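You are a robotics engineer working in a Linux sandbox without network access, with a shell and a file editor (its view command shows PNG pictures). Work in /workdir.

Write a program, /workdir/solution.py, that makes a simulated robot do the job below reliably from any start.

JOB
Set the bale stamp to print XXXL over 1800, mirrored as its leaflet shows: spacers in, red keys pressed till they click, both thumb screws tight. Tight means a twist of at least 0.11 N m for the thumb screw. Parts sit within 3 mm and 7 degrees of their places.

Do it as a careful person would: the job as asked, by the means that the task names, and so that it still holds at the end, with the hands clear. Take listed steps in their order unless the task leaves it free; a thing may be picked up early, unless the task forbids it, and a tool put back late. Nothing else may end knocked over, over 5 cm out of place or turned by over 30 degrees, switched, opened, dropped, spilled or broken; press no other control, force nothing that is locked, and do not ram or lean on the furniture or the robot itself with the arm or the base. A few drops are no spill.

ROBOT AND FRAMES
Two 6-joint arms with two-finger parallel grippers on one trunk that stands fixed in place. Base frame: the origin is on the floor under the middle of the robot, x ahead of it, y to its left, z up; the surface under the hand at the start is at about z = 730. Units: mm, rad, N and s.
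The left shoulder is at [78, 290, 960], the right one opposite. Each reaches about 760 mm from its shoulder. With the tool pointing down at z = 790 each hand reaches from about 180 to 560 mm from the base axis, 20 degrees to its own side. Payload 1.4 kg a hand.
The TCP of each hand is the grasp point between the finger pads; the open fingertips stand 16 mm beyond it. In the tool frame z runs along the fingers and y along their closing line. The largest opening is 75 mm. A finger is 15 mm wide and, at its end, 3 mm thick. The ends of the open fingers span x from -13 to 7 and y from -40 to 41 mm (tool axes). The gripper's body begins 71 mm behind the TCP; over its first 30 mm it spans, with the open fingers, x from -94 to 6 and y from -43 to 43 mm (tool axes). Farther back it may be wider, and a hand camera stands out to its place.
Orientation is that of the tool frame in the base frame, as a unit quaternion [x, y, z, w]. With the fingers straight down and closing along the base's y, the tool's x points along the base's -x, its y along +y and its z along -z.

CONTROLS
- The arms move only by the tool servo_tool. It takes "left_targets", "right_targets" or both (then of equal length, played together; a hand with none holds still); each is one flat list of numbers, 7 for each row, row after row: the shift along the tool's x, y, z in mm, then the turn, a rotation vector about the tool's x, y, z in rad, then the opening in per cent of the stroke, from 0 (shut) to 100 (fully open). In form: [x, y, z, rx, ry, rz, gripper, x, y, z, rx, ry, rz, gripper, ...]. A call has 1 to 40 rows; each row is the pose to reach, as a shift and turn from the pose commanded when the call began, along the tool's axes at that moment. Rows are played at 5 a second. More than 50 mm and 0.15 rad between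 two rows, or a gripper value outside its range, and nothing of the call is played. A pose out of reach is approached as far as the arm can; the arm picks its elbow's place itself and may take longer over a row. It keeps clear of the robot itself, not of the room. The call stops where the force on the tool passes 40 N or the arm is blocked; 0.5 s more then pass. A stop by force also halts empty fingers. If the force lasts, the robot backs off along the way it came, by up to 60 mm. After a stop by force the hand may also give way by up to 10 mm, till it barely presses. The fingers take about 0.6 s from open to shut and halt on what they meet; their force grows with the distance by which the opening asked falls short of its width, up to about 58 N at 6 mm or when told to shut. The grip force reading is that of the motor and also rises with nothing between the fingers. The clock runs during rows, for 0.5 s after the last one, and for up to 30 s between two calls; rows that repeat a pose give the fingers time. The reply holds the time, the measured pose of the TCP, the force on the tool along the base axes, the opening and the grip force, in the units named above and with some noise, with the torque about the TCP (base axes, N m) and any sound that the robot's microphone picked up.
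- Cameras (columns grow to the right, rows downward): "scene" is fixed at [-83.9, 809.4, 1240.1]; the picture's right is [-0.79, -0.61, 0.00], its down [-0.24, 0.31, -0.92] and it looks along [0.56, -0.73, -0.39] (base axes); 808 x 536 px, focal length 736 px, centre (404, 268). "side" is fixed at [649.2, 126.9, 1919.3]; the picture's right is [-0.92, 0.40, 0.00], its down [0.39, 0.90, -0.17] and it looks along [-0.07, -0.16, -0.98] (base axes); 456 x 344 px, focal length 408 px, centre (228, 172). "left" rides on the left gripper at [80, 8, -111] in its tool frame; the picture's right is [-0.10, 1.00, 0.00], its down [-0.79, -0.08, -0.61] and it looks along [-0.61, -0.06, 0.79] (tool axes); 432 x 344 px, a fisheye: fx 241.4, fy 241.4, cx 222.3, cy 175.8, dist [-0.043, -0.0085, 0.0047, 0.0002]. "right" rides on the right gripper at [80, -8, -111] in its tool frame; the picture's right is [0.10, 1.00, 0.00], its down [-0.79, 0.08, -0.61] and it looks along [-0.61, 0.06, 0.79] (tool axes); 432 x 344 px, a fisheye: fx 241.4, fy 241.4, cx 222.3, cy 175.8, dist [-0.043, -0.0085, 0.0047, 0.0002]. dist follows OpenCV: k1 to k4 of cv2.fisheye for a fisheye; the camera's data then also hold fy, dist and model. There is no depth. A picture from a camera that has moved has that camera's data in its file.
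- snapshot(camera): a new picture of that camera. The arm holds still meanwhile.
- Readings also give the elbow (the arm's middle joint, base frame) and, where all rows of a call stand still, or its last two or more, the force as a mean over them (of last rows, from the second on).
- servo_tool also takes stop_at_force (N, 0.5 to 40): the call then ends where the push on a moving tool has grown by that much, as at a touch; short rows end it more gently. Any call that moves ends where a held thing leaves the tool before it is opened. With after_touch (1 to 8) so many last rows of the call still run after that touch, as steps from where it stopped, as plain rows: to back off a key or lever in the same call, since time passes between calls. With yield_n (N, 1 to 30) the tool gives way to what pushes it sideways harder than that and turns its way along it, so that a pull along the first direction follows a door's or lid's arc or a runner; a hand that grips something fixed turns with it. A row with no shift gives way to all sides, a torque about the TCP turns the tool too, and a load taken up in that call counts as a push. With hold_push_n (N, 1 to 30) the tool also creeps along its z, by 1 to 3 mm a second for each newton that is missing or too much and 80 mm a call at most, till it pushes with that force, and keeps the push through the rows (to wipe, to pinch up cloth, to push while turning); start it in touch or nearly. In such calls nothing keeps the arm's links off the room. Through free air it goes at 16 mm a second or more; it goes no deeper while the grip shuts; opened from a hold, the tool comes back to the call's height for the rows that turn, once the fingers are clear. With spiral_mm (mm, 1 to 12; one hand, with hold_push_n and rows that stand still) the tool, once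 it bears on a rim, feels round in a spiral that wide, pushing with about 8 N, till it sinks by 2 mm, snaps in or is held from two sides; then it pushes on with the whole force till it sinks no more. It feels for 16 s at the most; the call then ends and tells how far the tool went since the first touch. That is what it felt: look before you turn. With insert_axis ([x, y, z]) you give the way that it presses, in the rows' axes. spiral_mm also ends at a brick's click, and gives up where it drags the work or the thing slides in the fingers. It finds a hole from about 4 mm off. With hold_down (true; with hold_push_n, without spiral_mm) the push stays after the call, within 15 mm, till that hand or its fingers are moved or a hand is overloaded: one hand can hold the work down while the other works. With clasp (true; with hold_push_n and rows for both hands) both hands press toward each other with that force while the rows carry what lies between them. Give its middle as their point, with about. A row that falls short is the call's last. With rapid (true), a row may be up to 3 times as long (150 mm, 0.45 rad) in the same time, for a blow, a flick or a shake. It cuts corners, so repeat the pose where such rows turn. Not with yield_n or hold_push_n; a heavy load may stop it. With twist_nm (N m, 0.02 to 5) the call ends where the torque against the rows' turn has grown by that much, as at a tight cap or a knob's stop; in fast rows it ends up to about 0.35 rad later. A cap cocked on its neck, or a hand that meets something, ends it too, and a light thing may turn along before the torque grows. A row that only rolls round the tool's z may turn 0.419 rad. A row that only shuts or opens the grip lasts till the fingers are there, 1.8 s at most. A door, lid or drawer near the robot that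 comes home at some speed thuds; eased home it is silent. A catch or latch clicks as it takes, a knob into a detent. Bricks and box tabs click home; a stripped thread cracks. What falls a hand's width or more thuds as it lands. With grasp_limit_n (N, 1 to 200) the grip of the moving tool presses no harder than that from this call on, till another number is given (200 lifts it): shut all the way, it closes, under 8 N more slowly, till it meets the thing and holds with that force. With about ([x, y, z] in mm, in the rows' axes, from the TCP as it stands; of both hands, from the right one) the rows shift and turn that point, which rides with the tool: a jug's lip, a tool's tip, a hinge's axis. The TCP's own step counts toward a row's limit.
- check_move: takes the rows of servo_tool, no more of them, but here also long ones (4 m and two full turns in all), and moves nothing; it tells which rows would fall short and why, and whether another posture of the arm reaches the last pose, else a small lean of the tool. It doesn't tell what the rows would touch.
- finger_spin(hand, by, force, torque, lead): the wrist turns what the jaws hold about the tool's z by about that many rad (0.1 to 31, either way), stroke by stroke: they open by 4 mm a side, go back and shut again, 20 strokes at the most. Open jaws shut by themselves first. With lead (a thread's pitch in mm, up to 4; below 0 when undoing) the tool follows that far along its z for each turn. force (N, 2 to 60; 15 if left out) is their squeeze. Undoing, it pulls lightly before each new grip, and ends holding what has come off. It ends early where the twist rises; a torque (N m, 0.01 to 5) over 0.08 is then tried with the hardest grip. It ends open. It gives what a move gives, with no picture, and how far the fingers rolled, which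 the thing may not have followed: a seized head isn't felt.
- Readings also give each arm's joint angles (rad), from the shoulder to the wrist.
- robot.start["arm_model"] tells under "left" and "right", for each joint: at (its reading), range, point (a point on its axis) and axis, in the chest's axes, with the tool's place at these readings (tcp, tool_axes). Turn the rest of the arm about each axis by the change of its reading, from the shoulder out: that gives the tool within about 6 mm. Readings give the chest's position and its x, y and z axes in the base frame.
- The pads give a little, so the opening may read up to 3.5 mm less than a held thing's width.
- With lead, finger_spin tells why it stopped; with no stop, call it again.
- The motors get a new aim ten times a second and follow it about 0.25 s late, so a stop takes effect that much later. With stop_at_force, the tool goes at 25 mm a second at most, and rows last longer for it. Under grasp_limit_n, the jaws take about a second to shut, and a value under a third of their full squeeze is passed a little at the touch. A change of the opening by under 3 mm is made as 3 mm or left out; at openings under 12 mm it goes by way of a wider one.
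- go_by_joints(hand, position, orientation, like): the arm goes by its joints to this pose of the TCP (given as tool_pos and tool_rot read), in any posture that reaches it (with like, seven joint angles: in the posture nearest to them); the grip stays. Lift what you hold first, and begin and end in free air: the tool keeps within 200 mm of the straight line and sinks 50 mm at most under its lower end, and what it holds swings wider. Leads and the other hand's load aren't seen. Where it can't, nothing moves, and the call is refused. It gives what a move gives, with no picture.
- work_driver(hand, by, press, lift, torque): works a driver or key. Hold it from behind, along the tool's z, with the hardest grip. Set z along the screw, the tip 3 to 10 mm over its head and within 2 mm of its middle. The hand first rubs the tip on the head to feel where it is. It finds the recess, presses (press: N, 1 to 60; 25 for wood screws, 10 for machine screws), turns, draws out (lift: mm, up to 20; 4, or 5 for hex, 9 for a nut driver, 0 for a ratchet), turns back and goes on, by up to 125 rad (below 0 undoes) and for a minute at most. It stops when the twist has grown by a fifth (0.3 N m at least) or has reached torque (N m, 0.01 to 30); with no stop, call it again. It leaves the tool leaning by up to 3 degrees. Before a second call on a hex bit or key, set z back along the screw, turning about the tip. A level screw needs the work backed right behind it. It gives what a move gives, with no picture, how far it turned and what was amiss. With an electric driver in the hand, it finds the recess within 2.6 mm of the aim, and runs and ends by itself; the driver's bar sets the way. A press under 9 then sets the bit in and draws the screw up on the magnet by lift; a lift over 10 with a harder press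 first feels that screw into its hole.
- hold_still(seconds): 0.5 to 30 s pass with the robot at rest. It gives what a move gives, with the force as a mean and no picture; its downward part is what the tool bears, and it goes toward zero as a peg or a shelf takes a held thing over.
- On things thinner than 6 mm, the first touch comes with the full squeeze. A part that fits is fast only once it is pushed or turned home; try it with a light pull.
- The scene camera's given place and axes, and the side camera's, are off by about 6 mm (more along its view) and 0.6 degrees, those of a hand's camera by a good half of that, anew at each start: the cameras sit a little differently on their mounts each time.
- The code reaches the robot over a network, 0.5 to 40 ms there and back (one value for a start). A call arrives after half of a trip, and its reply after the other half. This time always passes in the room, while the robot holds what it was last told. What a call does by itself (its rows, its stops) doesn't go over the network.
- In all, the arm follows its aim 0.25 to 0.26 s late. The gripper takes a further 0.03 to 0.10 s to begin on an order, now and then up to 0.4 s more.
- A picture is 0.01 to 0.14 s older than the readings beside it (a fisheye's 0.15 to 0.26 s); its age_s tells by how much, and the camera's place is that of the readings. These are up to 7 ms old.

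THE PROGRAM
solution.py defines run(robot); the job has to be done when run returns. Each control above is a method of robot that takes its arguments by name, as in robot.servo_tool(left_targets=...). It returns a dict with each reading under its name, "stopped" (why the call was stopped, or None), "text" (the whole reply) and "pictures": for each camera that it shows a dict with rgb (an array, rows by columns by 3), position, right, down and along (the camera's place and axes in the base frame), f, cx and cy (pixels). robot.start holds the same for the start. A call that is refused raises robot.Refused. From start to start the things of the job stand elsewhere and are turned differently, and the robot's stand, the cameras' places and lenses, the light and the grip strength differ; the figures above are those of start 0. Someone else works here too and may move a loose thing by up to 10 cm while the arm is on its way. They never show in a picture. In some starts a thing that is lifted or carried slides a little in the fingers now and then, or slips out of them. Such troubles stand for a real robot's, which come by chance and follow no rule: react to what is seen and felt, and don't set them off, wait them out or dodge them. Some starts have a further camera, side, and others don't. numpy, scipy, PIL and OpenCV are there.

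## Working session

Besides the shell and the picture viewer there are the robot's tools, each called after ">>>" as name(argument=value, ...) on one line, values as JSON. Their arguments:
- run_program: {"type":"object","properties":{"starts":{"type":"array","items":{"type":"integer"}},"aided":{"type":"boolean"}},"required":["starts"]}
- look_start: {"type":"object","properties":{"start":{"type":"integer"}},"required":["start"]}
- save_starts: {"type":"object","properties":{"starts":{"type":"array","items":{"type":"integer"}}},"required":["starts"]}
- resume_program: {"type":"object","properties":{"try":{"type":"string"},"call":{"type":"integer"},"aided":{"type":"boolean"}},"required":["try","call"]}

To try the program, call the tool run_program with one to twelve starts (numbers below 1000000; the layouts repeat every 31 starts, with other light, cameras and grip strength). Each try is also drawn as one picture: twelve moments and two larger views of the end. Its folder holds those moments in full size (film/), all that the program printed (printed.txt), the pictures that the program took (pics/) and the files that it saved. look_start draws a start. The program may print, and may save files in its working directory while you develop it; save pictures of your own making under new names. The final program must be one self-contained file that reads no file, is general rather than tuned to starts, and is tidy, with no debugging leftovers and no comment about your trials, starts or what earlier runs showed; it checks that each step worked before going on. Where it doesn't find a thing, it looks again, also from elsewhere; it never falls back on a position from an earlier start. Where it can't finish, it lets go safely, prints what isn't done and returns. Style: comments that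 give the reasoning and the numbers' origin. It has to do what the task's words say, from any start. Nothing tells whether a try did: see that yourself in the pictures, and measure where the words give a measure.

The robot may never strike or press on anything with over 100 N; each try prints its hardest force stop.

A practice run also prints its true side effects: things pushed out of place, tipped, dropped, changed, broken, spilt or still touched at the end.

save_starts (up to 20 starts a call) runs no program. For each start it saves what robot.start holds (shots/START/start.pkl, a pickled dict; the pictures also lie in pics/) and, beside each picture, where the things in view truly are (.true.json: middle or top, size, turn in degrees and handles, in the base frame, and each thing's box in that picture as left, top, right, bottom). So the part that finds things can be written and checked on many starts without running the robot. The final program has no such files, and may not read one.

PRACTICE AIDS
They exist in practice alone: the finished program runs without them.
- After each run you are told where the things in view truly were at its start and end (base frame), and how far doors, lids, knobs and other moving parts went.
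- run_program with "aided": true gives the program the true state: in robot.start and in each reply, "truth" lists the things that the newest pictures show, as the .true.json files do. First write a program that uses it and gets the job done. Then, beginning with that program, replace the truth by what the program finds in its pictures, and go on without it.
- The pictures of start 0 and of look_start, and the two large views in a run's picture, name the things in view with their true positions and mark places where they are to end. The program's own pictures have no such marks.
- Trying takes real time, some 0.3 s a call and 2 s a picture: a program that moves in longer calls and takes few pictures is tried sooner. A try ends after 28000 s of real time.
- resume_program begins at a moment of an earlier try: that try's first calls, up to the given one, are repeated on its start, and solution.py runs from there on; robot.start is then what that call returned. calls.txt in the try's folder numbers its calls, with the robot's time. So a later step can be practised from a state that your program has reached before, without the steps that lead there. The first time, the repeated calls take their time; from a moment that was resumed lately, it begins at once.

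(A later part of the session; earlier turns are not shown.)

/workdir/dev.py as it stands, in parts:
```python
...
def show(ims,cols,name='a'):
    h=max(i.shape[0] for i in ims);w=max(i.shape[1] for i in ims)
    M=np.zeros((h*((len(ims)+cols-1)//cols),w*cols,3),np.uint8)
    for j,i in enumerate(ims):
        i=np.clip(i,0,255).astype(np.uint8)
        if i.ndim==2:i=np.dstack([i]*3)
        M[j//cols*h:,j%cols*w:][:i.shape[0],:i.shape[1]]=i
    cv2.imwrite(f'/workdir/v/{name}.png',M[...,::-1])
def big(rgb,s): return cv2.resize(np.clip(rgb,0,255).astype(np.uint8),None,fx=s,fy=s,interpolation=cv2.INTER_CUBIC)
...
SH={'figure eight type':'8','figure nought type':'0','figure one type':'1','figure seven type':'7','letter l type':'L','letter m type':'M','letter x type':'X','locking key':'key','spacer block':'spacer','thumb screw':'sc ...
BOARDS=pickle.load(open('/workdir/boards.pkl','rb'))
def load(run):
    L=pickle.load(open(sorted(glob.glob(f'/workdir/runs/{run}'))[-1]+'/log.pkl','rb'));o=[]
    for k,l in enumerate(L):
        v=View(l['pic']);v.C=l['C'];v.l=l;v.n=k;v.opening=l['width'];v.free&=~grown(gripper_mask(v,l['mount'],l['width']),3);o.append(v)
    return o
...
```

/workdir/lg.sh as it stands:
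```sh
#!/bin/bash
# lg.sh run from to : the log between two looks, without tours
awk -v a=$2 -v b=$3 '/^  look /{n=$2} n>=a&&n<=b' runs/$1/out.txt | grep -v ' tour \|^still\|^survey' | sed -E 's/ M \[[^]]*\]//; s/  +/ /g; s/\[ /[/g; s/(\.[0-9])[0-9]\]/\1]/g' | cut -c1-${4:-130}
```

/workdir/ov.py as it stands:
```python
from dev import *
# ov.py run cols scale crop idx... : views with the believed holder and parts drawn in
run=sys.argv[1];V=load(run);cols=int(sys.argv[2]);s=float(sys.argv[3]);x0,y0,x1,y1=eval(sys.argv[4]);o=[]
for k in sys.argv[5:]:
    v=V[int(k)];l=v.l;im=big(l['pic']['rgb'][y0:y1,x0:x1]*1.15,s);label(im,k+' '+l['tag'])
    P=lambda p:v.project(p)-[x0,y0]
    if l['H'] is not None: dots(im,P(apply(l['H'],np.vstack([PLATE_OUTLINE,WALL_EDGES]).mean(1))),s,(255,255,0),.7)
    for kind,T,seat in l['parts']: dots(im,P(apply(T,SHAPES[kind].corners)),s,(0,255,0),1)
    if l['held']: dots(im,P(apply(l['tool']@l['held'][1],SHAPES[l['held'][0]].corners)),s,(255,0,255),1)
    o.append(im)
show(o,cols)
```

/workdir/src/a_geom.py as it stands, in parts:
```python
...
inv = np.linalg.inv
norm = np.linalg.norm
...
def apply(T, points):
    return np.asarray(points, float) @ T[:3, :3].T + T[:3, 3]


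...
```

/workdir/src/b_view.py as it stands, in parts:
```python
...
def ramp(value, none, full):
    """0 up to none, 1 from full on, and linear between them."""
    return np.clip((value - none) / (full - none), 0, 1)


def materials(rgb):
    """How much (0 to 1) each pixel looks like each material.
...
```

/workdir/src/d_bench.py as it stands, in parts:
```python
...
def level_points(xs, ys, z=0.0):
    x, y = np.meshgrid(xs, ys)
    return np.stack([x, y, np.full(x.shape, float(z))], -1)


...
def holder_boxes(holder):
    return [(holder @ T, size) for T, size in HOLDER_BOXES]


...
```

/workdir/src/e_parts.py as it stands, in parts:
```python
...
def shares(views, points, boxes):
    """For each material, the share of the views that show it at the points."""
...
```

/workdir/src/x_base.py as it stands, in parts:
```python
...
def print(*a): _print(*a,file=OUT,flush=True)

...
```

```bash
cd /workdir && for r in 0 20; do grep -B4 'TROUBLE a part slipped' runs/016_start$r/out.txt | cut -c1-150; grep -A16 'TROUBLE a part slipped' runs/016_start$r/out.txt | grep -v 'look\|still'| cut -c1-150; done; ./lg.sh 016_start0 76 78; ./lg.sh 016_start2 65 68; ./lg.sh 016_start20 90 92;  ./lg.sh 016_start30 68 71; grep -h '^in hand' runs/016_*/out.txt | tr -d '[]' | awk '($3>2.5||$3<-2.5||$4>3||$4<-2||$5>7||$5<-7)'
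```

```text
refit [-0.01  0.46  0.    0.    0.    0.01] 0.65
  shut l 311.9 at [-186.71 -160.67   23.96] F [0.2, 0.5, 1.5] M [0.0, 0.01, -0.04] w 17.0
EVENT 316.2 stopped in row 19 (left hand): the held thing left the tool; the commanded pose is now the measured one None
    land l carry h12 off [-15.4 -24.5  21.1] lag [-80 -80   9  61   8 631] [-1.5, 1.1, 0.3] [ 0.3   0.38  2.08  0.69  1.59 -0.53]
TROUBLE a part slipped out of the fingers
TROUBLE a part slipped out of the fingers
    land r tour h12 off [-1.3 -2.9 -2.3] lag [4 2 3 9 2 8] [2.0, 2.0, 0.3] [0.58 0.87 0.9  1.19 1.65 0.62]
    land r tour h12 off [-0.7 -3.   0.7] lag [ 4 -7  7 11  1  7] [0.1, -0.9, 0.1] [0.65 0.92 1.   0.73 2.07 0.83]
    land r tour h12 off [-2.  -1.  -2.9] lag [ 4  5 -1 11  0  6] [3.0, 1.2, 0.6] [ 0.11  0.82  1.06  0.84  1.37 -0.32]
refit [ 0.57 -0.46  0.    0.    0.   -0.  ] 0.68
  shut l 393.9 at [-198.91 -175.47   17.38] F [-1.1, -0.7, 0.6] M [0.01, -0.01, 0.02] w 16.8
EVENT 400.2 stopped in row 30 (left hand): the held thing left the tool; the commanded pose is now the measured one None
    land l carry h12 off [ 1.  -1.2 12.2] lag [ 10 -27 -30  69  15  14] [-1.0, 1.5, 0.6] [0.38 0.36 2.13 0.69 1.58 1.07]
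TROUBLE a part slipped out of the fingers
TROUBLE a part slipped out of the fingers
    land l tour h12 off [-1.8 -2.  -4.2] lag [0 0 9 4 5 9] [2.1, -1.2, 0.7] [0.65 0.69 1.2  1.11 1.69 0.56]
    land l tour h12 off [-0.7 -1.4 -5.3] lag [1 6 2 8 5 7] [3.0, -2.2, 0.5] [0.56 0.96 0.8  1.04 1.79 0.43]
    land r tour h12 off [ 0.3  1.5 -2.9] lag [ -4  11 -13  12   3  10] [2.9, 1.7, -0.1] [0.39 0.83 0.99 1.33 1.6  0.36]
 look 76 r take [-0.25 1.94 0.0] 0.79 0.67 [89.01 -5.73 24.0] STALE
refit [-0.93 -0.29 0. 0. -0. -0.0] 0.60
TROUBLE a part has been moved
 look 65 r carry [-0.37 -0.08 0.7] 0.78 0.74 [62.57 -21.3 -15.6] 
in hand [-1.09 1.19 -8.0] 0.39 0.49
 land r set_block h13 off [0. -0.6 -4. ] lag [1 22 -34 27 5 8] [0.9, 0.8, -0.7] [0.8 1.26 0.55 1. 1.43 -0.5 ]
 in [-5.68 -0.77 9.9] r 675.5 at [6.23 -35.22 51.0] F [0.9, 0.8, -0.7] w 20.8
 slid [0.05 -0.17 11.8 ] r 677.4 at [12.3 -36.34 52.8] F [3.5, 3.4, -0.4] w 20.8
 down [-0.7 -1.65 -0.3] r 680.2 at [11.06 -37.49 40.7] F [1.0, 1.6, 7.1] w 20.8
 land r let_go h12 off [1.4 0. -4.8] lag [0 15 -16 16 11 9] [2.7, 2.6, -0.4] [0.79 1.2 0.58 1.04 1.42 -0.5 ]
 look 66 r set_block [1.3 -1.1 -1.2] 0.76 0.80 [62.67 -21.36 -15.6 ] 
seated key [4. -0.36 0. 0. 0. 0.1] 0.48 True
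 look 67 r press [0.82 1.12 0.2] 0.86 0.53 [62.51 -21.4 -15.5] 
 press 5 r 695.0 at [10.04 -37.47 48.2] F [-0.3, 0.0, 5.8] w 0.0
 press 8 r 696.3 at [9.36 -37.26 46.8] F [-3.5, -2.8, 7.7] w 0.0
 press 11 r 697.6 at [8.9 -37.29 46.5] F [-2.0, -1.3, 12.2] w 0.0
 press 14 r 699.0 at [8.49 -36.89 45.6] F [-4.0, -4.1, 14.2] w 0.0
 press 17 r 700.3 at [8.12 -37.89 44.5] F [-4.1, -4.0, 16.9] w 0.0
 press 20 r 701.6 at [9.29 -37.47 43.4] F [-4.8, -4.6, 22.0] w 0.0
TROUBLE a key did not click
 look 90 r set_block [0.19 -0.25 0.2] 0.79 0.80 [-9.36 35.44 9.3] 
seated key [4.25 0.48 0. 0. 0. -0.0] 0.67 True
 look 91 r press [0.64 -0.09 0.3] 0.82 0.82 [-9.45 35.11 9.4] 
 press 5 r 953.9 at [-54.43 -2.9 47.0] F [-2.7, 0.2, 6.3] w 0.0
 press 8 r 955.2 at [-55.89 -2.07 46.2 ] F [-1.3, 0.2, 9.0] w 0.0
 press 11 r 956.5 at [-55.81 -2.42 45.2] F [0.1, 1.0, 15.7] w 0.0
 press 14 r 957.9 at [-55.93 -2.26 45.2] F [-2.9, -1.2, 16.8] w 0.0
 press 17 r 959.2 at [-56. -2.15 44.3] F [-1.8, 0.1, 21.2] w 0.0
 press 20 r 960.5 at [-55.96 -2.68 43.4] F [-3.6, -1.4, 24.8] w 0.0
TROUBLE a key did not click
 look 68 l take [-0. -0.04 0.1] 0.77 0.67 [104.96 -32.04 -20.3] 
refit [0.53 -0.41 0. 0. 0. -0.1] 0.52
 shut l 711.9 at [5.32 -111.28 29.8] F [0.5, 0.2, 4.2] w 23.7
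 look 69 l carry [-0.73 0.11 0.4] 0.84 0.67 [105.05 -31.84 -20.3] 
in hand [-0.61 0.01 0.0] 0.50 0.55
 land l set_screw h12 off [-2.3 -3.7 3.9] lag [-1 -8 -8 36 10 9] [-2.8, 1.2, 7.8] [0.37 0.97 1.18 1.05 1.33 -1.2]
 screw in [-2.34 -3.7 3.8] l 719.7 at [20.14 -5.44 46.8] F [-2.8, 1.2, 7.8] w 23.7
 land l set_screw h12 off [-1.7 -3.5 3.9] lag [0 -8 -9 35 10 10] [1.1, -0.3, 13.3] [0.37 0.97 1.17 1.05 1.33 -1.2]
 screw in [-1.74 -3.53 3.9] l 722.2 at [22.23 -5.42 46.8] F [1.1, -0.3, 13.3] w 23.7
 land l set_screw h12 off [-1.4 -2.6 3.9] lag [0 -5 -15 37 10 12] [0.7, 0.0, 11.6] [0.37 0.97 1.17 1.05 1.33 -1.2]
 screw in [-1.39 -2.63 3.9] l 724.8 at [19.6 -4.24 46.8] F [0.7, 0.0, 11.6] w 23.7
 land l set_screw h12 off [-1.5 -3.7 4.5] lag [0 -8 -11 39 8 10] [-3.4, 0.4, 9.0] [0.37 0.97 1.16 1.06 1.33 -1.2]
 screw in [-1.53 -3.7 4.5 ] l 727.4 at [21.1 -3.95 47.4] F [-3.4, 0.4, 9.0] w 23.7
 land l set_screw h12 off [-1.7 -3.2 4.1] lag [-2 -4 -17 42 5 10] [1.0, 0.1, 13.1] [0.37 0.96 1.18 1.05 1.32 -1.2]
 screw in [-1.65 -3.18 4.0] l 729.9 at [20.69 -6.42 46.9] F [1.0, 0.1, 13.1] w 23.7
 land l set_screw h12 off [-0.6 -2.7 4. ] lag [0 -3 -19 40 6 12] [1.1, -0.2, 11.8] [0.38 0.98 1.16 1.06 1.33 -1.2]
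 screw in [-0.62 -2.68 4.0] l 732.5 at [24.85 -4.71 46.9] F [1.1, -0.2, 11.8] w 23.7
 land l set_screw h12 off [-1.8 -2.8 4.5] lag [-2 -7 -13 38 6 10] [-3.1, 0.8, 9.0] [0.36 0.96 1.18 1.05 1.33 -1.2]
 screw in [-1.78 -2.83 4.5] l 735.0 at [17.71 -4.3 47.4] F [-3.1, 0.8, 9.0] w 23.7
TROUBLE a screw did not go into its hole
 look 70 l carry [-0.34 -0.02 0.8] 0.85 0.54 [105.12 -31.82 -20.4] STALE
in hand [0. 0. 0.] 0.55 0.55
 down l 742.4 at [-37.14 0.88 31.8] F [-0.8, 0.1, 1.1] w 23.7
 look 71 l put_down [-1.2 0.15 0.0] 0.85 0.67 [104.93 -31.74 -20.4] STALE
put [0.79 -0.45 0. 0. 0. 0.2] 0.53
in hand 0.96 3.95 4.21 0.29 0.59
in hand -2.44  3.73  2.53 0.42 0.53
in hand -0.74  3.01 -1.41 0.46 0.63
in hand  0.98  3.1  -2.61 0.38 0.66
in hand -1.09  1.19 -8.07 0.39 0.49
in hand 2.71 2.01 0.02 0.25 0.56
in hand 0.08 4.01 2.15 0.26 0.61
in hand -1.61  3.35  1.2  0.46 0.49
in hand  -2.85   2.06 -15.93 0.35 0.50
```

```bash
cd /workdir && ./lg.sh 016_start30 84 86 | grep -v ' land '; grep -A3 '^transfer screw' runs/016_start30/out.txt | tail -9 | cut -c1-150; grep -h 'snap\|gone' runs/016_start{0,2,20,30}/out.txt | cut -c1-100 | head -20;  ./lg.sh 016_start2 81 98 | grep -v ' land \|look'; python ov.py 016_start30 4 2 130,0,310,240 69 85 86 99; cp v/a.png v/b.png;  python ov.py 016_start0 1 2 0,0,432,240 76; python -c "
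from dev import *;show([cv2.imread('v/%s.png'%n)[...,::-1] for n in 'ba'],1)"
```

```text
 look 84 l take [-1.19 -0.44 1.0] 0.86 0.83 [105.62 -31.68 -20.3] 
refit [-0.58 0.53 0. 0. 0. 0.1] 0.58
 shut l 859.3 at [-38.54 2.88 28.9] F [-2.7, -0.4, 0.4] w 23.5
 look 85 l carry [-1.04 0.07 0.7] 0.78 0.60 [105.62 -31.85 -20.3] 
in hand [-2.85 2.06 -15.9] 0.35 0.50
 screw in [-0.18 -0.26 0.4] l 866.8 at [17.68 -1.52 43.9] F [-0.4, 0.9, 1.6] w 23.5
tighten left 180.0 90.0
 look 86 l tighten [-1.11 -0.36 0.7] 0.80 0.62 [105.64 -31.84 -20.4 ] 
TROUBLE the fingers did not close on the screw's head
transfer screw [383.83 -20.41  -1.18] [-0.78 -0.1   0.62] right 0.25 True tilt 0 [24.91 -2.5  25.7 ] [0. 0. 1.]
    land r take h12 off [-1.2  3.4  2.9] lag [ 1 -6 -2 -1  7 10] [-0.1, 0.4, 1.9] [ 0.26  0.72  1.6   0.81  1.52 -1.4 ]
  look 125 r take [-0.89  0.48  0.73] 0.78 0.00 [105.61 -32.23 -20.22] 
refit [ 5.5   6.09  0.   -0.    0.    0.25] 0.36
--
transfer screw [383.83 -20.41  -1.18] [-0.78 -0.1   0.62] right 0.25 True tilt 0 [24.62 -2.26 25.7 ] [0. 0. 1.]
    land r take h12 off [-1.6  7.4  5.3] lag [  0 -12  -2 -15   8   5] [0.4, 0.0, 5.2] [ 0.26  0.72  1.6   0.8   1.52 -1.41]
    land r take h12 off [-1.6 10.4  4.1] lag [  1 -10  -1 -31  15   1] [1.2, 0.8, 5.4] [ 0.26  0.72  1.6   0.79  1.53 -1.41]
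TROUBLE the right hand did not get to its place
gone? screw [ 215.71 -142.06   11.  ] 0.0 1.0
gone? screw [  54.35 -174.62    1.  ] 0.00016148362 0.46063483
gone? screw [ 215.71 -142.06   11.  ] 0.0 0.9981411
gone? screw [ 215.71 -142.06   11.  ] 0.0 0.9991076
gone? screw [  54.35 -174.62    1.  ] 0.0 0.46939227
gone? screw [ 215.71 -142.06   11.  ] 0.0 1.0
gone? screw [ 215.71 -142.06   11.  ] 0.0 0.99834746
EVENT 649.0 None snap
EVENT 811.9 None snap
EVENT 903.6 None snap
EVENT 656.5 None snap
EVENT 698.2 None snap
refit [-0.32 -0.3 0. 0. 0. 0.2] 0.55
 shut r 830.4 at [287.27 24.54 29.6] F [0.0, -0.1, 3.1] w 23.2
in hand [0.26 0.67 0.2 ] 0.34 0.37
 screw in [0.14 -0.12 2.3] r 839.5 at [-15.64 -2.3 45.9] F [-0.5, -0.1, 0.1] w 23.2
tighten left 517.5 180.0
 stroke [-2. -5. -4. 5. -2. 7.] l 866.5 at [-19.82 2.29 45.6] F [0.1, 0.2, 2.7] w 23.6
 stroke [-2. -5. 5. -3. 23. 14.] l 887.2 at [-20.93 2.8 44.2] F [2.0, 0.8, 2.3] w 23.6
 stroke [-3. -2. -0. 3. 23. 11.] l 907.8 at [-21.03 3.27 44.0] F [2.9, 1.3, 2.2] w 23.6
 stroke [-3. 0. -5. 5. 18. 10.] l 928.3 at [-20.12 3.97 42.9] F [1.6, 0.1, 1.7] w 23.6
 stroke [-3. 5. -11. 3. 15. 9.] l 948.9 at [-18.78 5.75 41.7 ] F [1.5, 1.0, 1.3] w 23.6
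 stroke [-6. -4. 5. -5. 16. -5.] l 969.4 at [-20.39 8.08 41.8 ] F [3.3, -0.9, 2.0] w 24.0
 stroke [-4. -2. 2. -8. 12. 0.] l 990.1 at [-17.93 8.82 40.8] F [4.0, 1.2, 0.6] w 23.6
 stroke [-2. -2. 0. -1. 15. 5.] l 1010.6 at [-18.17 9.26 40.9] F [2.4, 0.9, 3.5] w 24.0
 stroke [-5. -1. -1. 2. 12. 6.] l 1031.0 at [-18.95 9.36 40.0] F [1.7, 0.4, 3.0] w 23.6
 stroke [-5. -3. 1. -3. 12. 0.] l 1059.6 at [-18.24 10.89 40.1] F [2.2, -0.9, 4.0] w 24.0
 stroke [-6. 1. -2. 2. 18. 9.] l 1088.0 at [-19.15 11.56 38.8] F [2.3, 0.9, 0.7] w 24.0
 stroke [-5. -4. 2. -6. 12. 11.] l 1119.5 at [-17.12 12.44 38.8] F [4.3, -0.4, 3.1] w 24.0
EVENT 1135.0 stopped in row 4 (left hand): the torque grew by the amount asked; the commanded pose is now the measured one None
 stroke [-183. 9. -23. 15. 3. 2883.] l 1135.0 at [-14.01 10.44 38.7] F [3.8, -0.1, 3.9] w 24.0
time_s: 1135.0
left_tool_pos: [495.9, 114.4, 776.6]
left_tool_rot: [-0.528, 0.849, 0.01, -0.007]
left_contact_force: [3.8, -0.1, 3.9]
left_ft_torque: [0.12, 0.11, -0.1]
left_gripper_width: 24.0
left_finger_force: 58.1
left_joint angles: [0.311, 1.021, 0.0, 1.117, 1.028, 1.573, 1.424]
left_elbow: [293.0, 225.0, 1098.2]
right_tool_pos: [346.0, -394.1, 896.5]
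right_tool_rot: [-0.012, 1.0, -0.013, 0.
transfer screw [109.06 163.63 11. ] [0. 0. 1.] right 0.64 True tilt 50 [147.09 -43.4 25.7 ] [0. 0. 1.]
refit [0.35 -0.27 0. 0. 0. 0.2] 0.50
 shut r 1157.4 at [112.22 156.49 25.3] F [-0.2, 0.0, 1.9] w 23.6
in hand [2.46 2.27 3.8] 0.31 0.43
 screw in [0.52 1.62 0.1] r 1165.7 at [149.01 -50.82 41.4] F [0.4, 0.4, 1.2] w 23.6
tighten right 217.49999999999997 180.0
```

View /workdir/v/a.png

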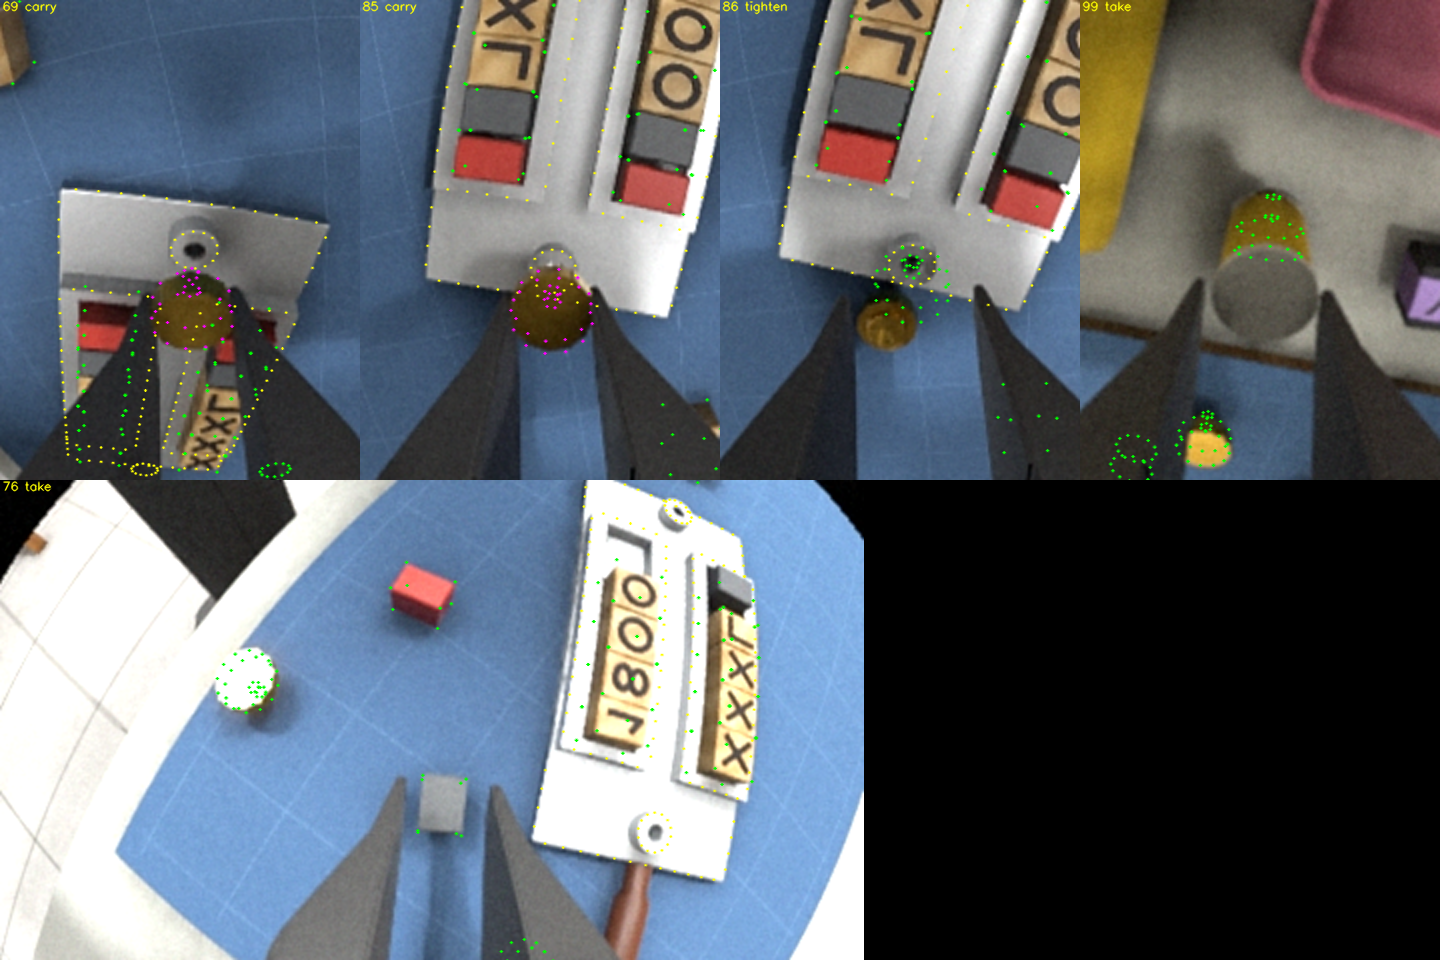

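```bash
cd /workdir && cat > inhand.py <<'E'
from dev import *
kinds=sys.argv[1].split(',');A=[]
for run in sys.argv[2:]:
  for d in sorted(glob.glob('runs/'+run)):
    s=int(d.split('start')[1]);L=pickle.load(open(d+'/log.pkl','rb'));W=BOARDS[s%31]
    for n,l in enumerate(L):
        if l['held'] and (l['held'][0] in kinds or kinds==['all']):
            T=l['tool']@l['held'][1];c=[t for t in l['truth'] if SH.get(t['name'])==l['held'][0]]
            if not c: continue
            t=min(c,key=lambda t:norm(apply(inv(W),t['centre'])-T[:3,3]));e=apply(inv(W@l['tool']),t['centre'])-l['held'][1][:3,3]
            if norm(e)>15: continue
            A.append(e)
            if kinds!=['all'] or norm(e)>3 or t['tilt']>4: print(s,n,l['held'][0],'err(tool)',e.round(1),'tilt',t['tilt'],'believed %.0f'%np.degrees(np.arccos(min(1,T[2,2]))),'tooltilt %.0f'%(-np.degrees(np.arcsin(l['tool'][2,0]))))
print(np.median(A,0),np.std(A,0))
E
python inhand.py screw '016_*'; python inhand.py all '016_*'
```

```text
2 82 screw err(tool) [ 0.2 -0.2  0.3] tilt 0 believed 0 tooltilt 38
2 98 screw err(tool) [ 2.5 -0.6 -1.3] tilt 0 believed 0 tooltilt 50
30 69 screw err(tool) [-1.4 -0.4  1.1] tilt 0 believed 0 tooltilt 12
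30 70 screw err(tool) [-0.4  0.3  1.2] tilt 0 believed 0 tooltilt 12
30 85 screw err(tool) [1.6 0.5 1.1] tilt 0 believed 0 tooltilt -12
[ 0.25 -0.18  1.05] [1.4  0.42 0.95]
0 21 X err(tool) [2.6 0.5 1.5] tilt 0 believed 0 tooltilt 12
0 74 spacer err(tool) [-0.5  0.3  0.2] tilt 90 believed 90 tooltilt 38
12 59 key err(tool) [-0.5 -0.4 -0. ] tilt 5 believed 0 tooltilt -5
12 61 key err(tool) [ 0.5 -0.4 -1. ] tilt 12 believed 7 tooltilt -12
12 100 key err(tool) [-0.1 -2.4  2.8] tilt 1 believed 3 tooltilt -0
16 52 0 err(tool) [ 1.9 -0.4 -2.8] tilt 6 believed 1 tooltilt -1
20 55 L err(tool) [ 0.9 -0.1  0.2] tilt 90 believed 90 tooltilt 12
20 61 L err(tool) [ 3.6 -0.1 -0. ] tilt 1 believed 0 tooltilt -12
20 67 1 err(tool) [2.9 0.4 1.3] tilt 1 believed 0 tooltilt 0
30 34 X err(tool) [ 0.4 -0.5  3.1] tilt 0 believed 0 tooltilt -25
[ 0.09 -0.05  0.18] [1.12 0.41 0.8 ]
```

```bash
cd /workdir && grep 'screw in' runs/016_start30/out.txt | cut -c30-140; grep -n ' 71[0-9]\.\| 72[0-3]\.' runs/016_start30/calls.txt; grep -n ' 95[0-3]\.\| 94[5-9]\.' runs/016_start20/calls.txt; python ov.py 016_start30 2 7 175,90,275,190 69 85
```

```text
] l 719.7 at [20.14 -5.44 46.81] F [-2.8, 1.2, 7.8] M [0.02, 0.01, -0.01] w 23.7
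] l 722.2 at [22.23 -5.42 46.85] F [1.1, -0.3, 13.3] M [0.01, 0.02, 0.02] w 23.7
] l 724.8 at [19.6  -4.24 46.85] F [0.7, 0.0, 11.6] M [0.0, 0.0, 0.04] w 23.7
] l 727.4 at [21.1  -3.95 47.42] F [-3.4, 0.4, 9.0] M [0.01, 0.0, -0.01] w 23.7
] l 729.9 at [20.69 -6.42 46.97] F [1.0, 0.1, 13.1] M [0.02, -0.03, 0.04] w 23.7
] l 732.5 at [24.85 -4.71 46.95] F [1.1, -0.2, 11.8] M [-0.05, 0.01, 0.0] w 23.7
] l 735.0 at [17.71 -4.3  47.46] F [-3.1, 0.8, 9.0] M [0.03, -0.01, 0.0] w 23.7
] l 866.8 at [17.68 -1.52 43.96] F [-0.4, 0.9, 1.6] M [0.05, 0.03, -0.01] w 23.5
260:260 710.2 s servo_tool
261:261 711.9 s servo_tool
262:262 716.5 s servo_tool
263:263 716.6 s snapshot
264:264 719.7 s servo_tool
265:265 722.2 s servo_tool
328:328 949.5 s servo_tool
329:329 949.5 s snapshot
330:330 952.5 s servo_tool
331:331 953.9 s servo_tool
```

View /workdir/v/a.png

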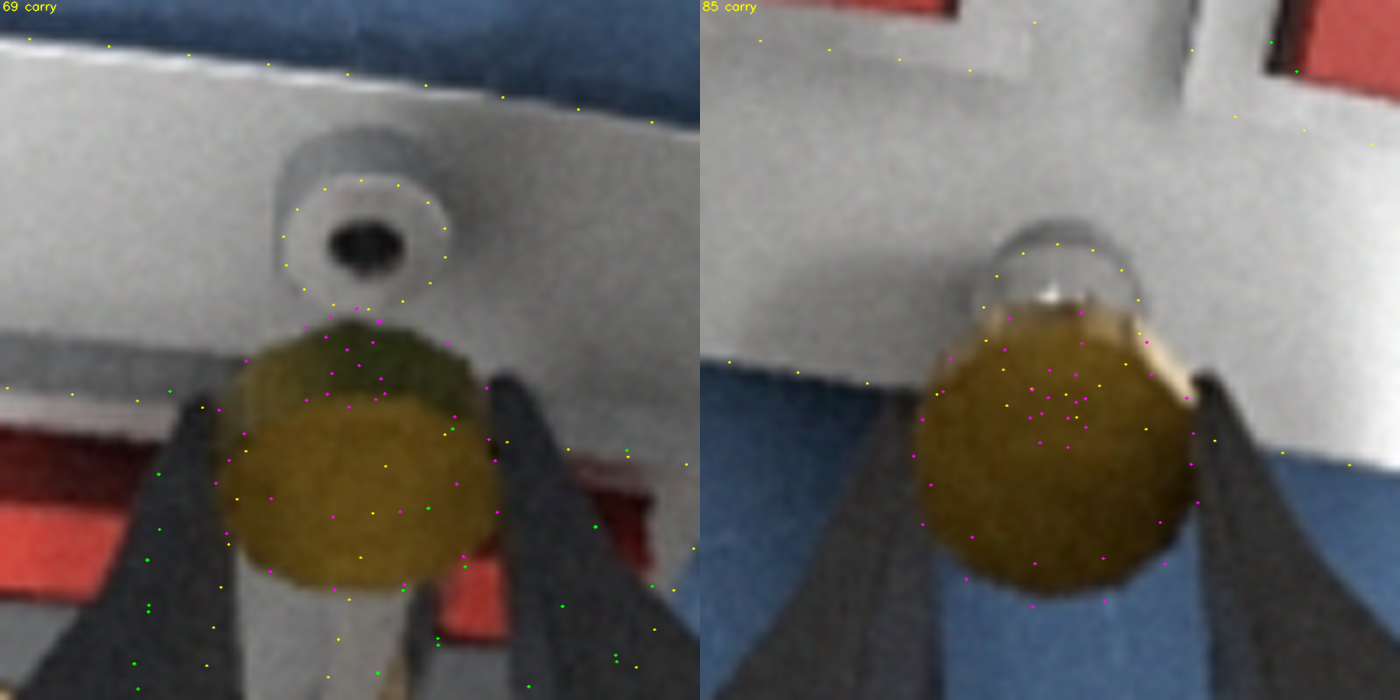

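```bash
cd /workdir && cat > t1.py <<'E'
from dev import *
o=[]
for r,a in((12,101),(30,71),(0,77),(20,92),(2,68)):
    V=load(f'016_start{r}')[a:a+13];V=[v for v in V if v.l['tag']=='tour'];H=V[-1].l['H']
    for v in V:
        g=v.grey;around=cv2.morphologyEx(g,cv2.MORPH_CLOSE,np.ones((41,41),np.uint8))
        r_,g_,b_=np.moveaxis(np.log(v.rgb+8),-1,0);u,w=r_-g_,g_-b_
        neutral = ramp(u, -0.24, -0.14) * ramp(u, 0.1, 0.02) * ramp(w, 0.2, 0.1)
        v.materials['dark']=neutral*ramp(g,125,95);v.materials['grey']=g/255
    P=apply(H,level_points(np.arange(-120,121,1.25),np.arange(70,-71,-1.25),24))
    sh,c=shares(V,P,holder_boxes(H))
    for k in('slate','dark','grey','wood'): o.append(big(sh[k]**(1 if k=='grey' else 3)*255,1.8))
show(o,4)
E
python t1.py
```

```text
(no output)
```

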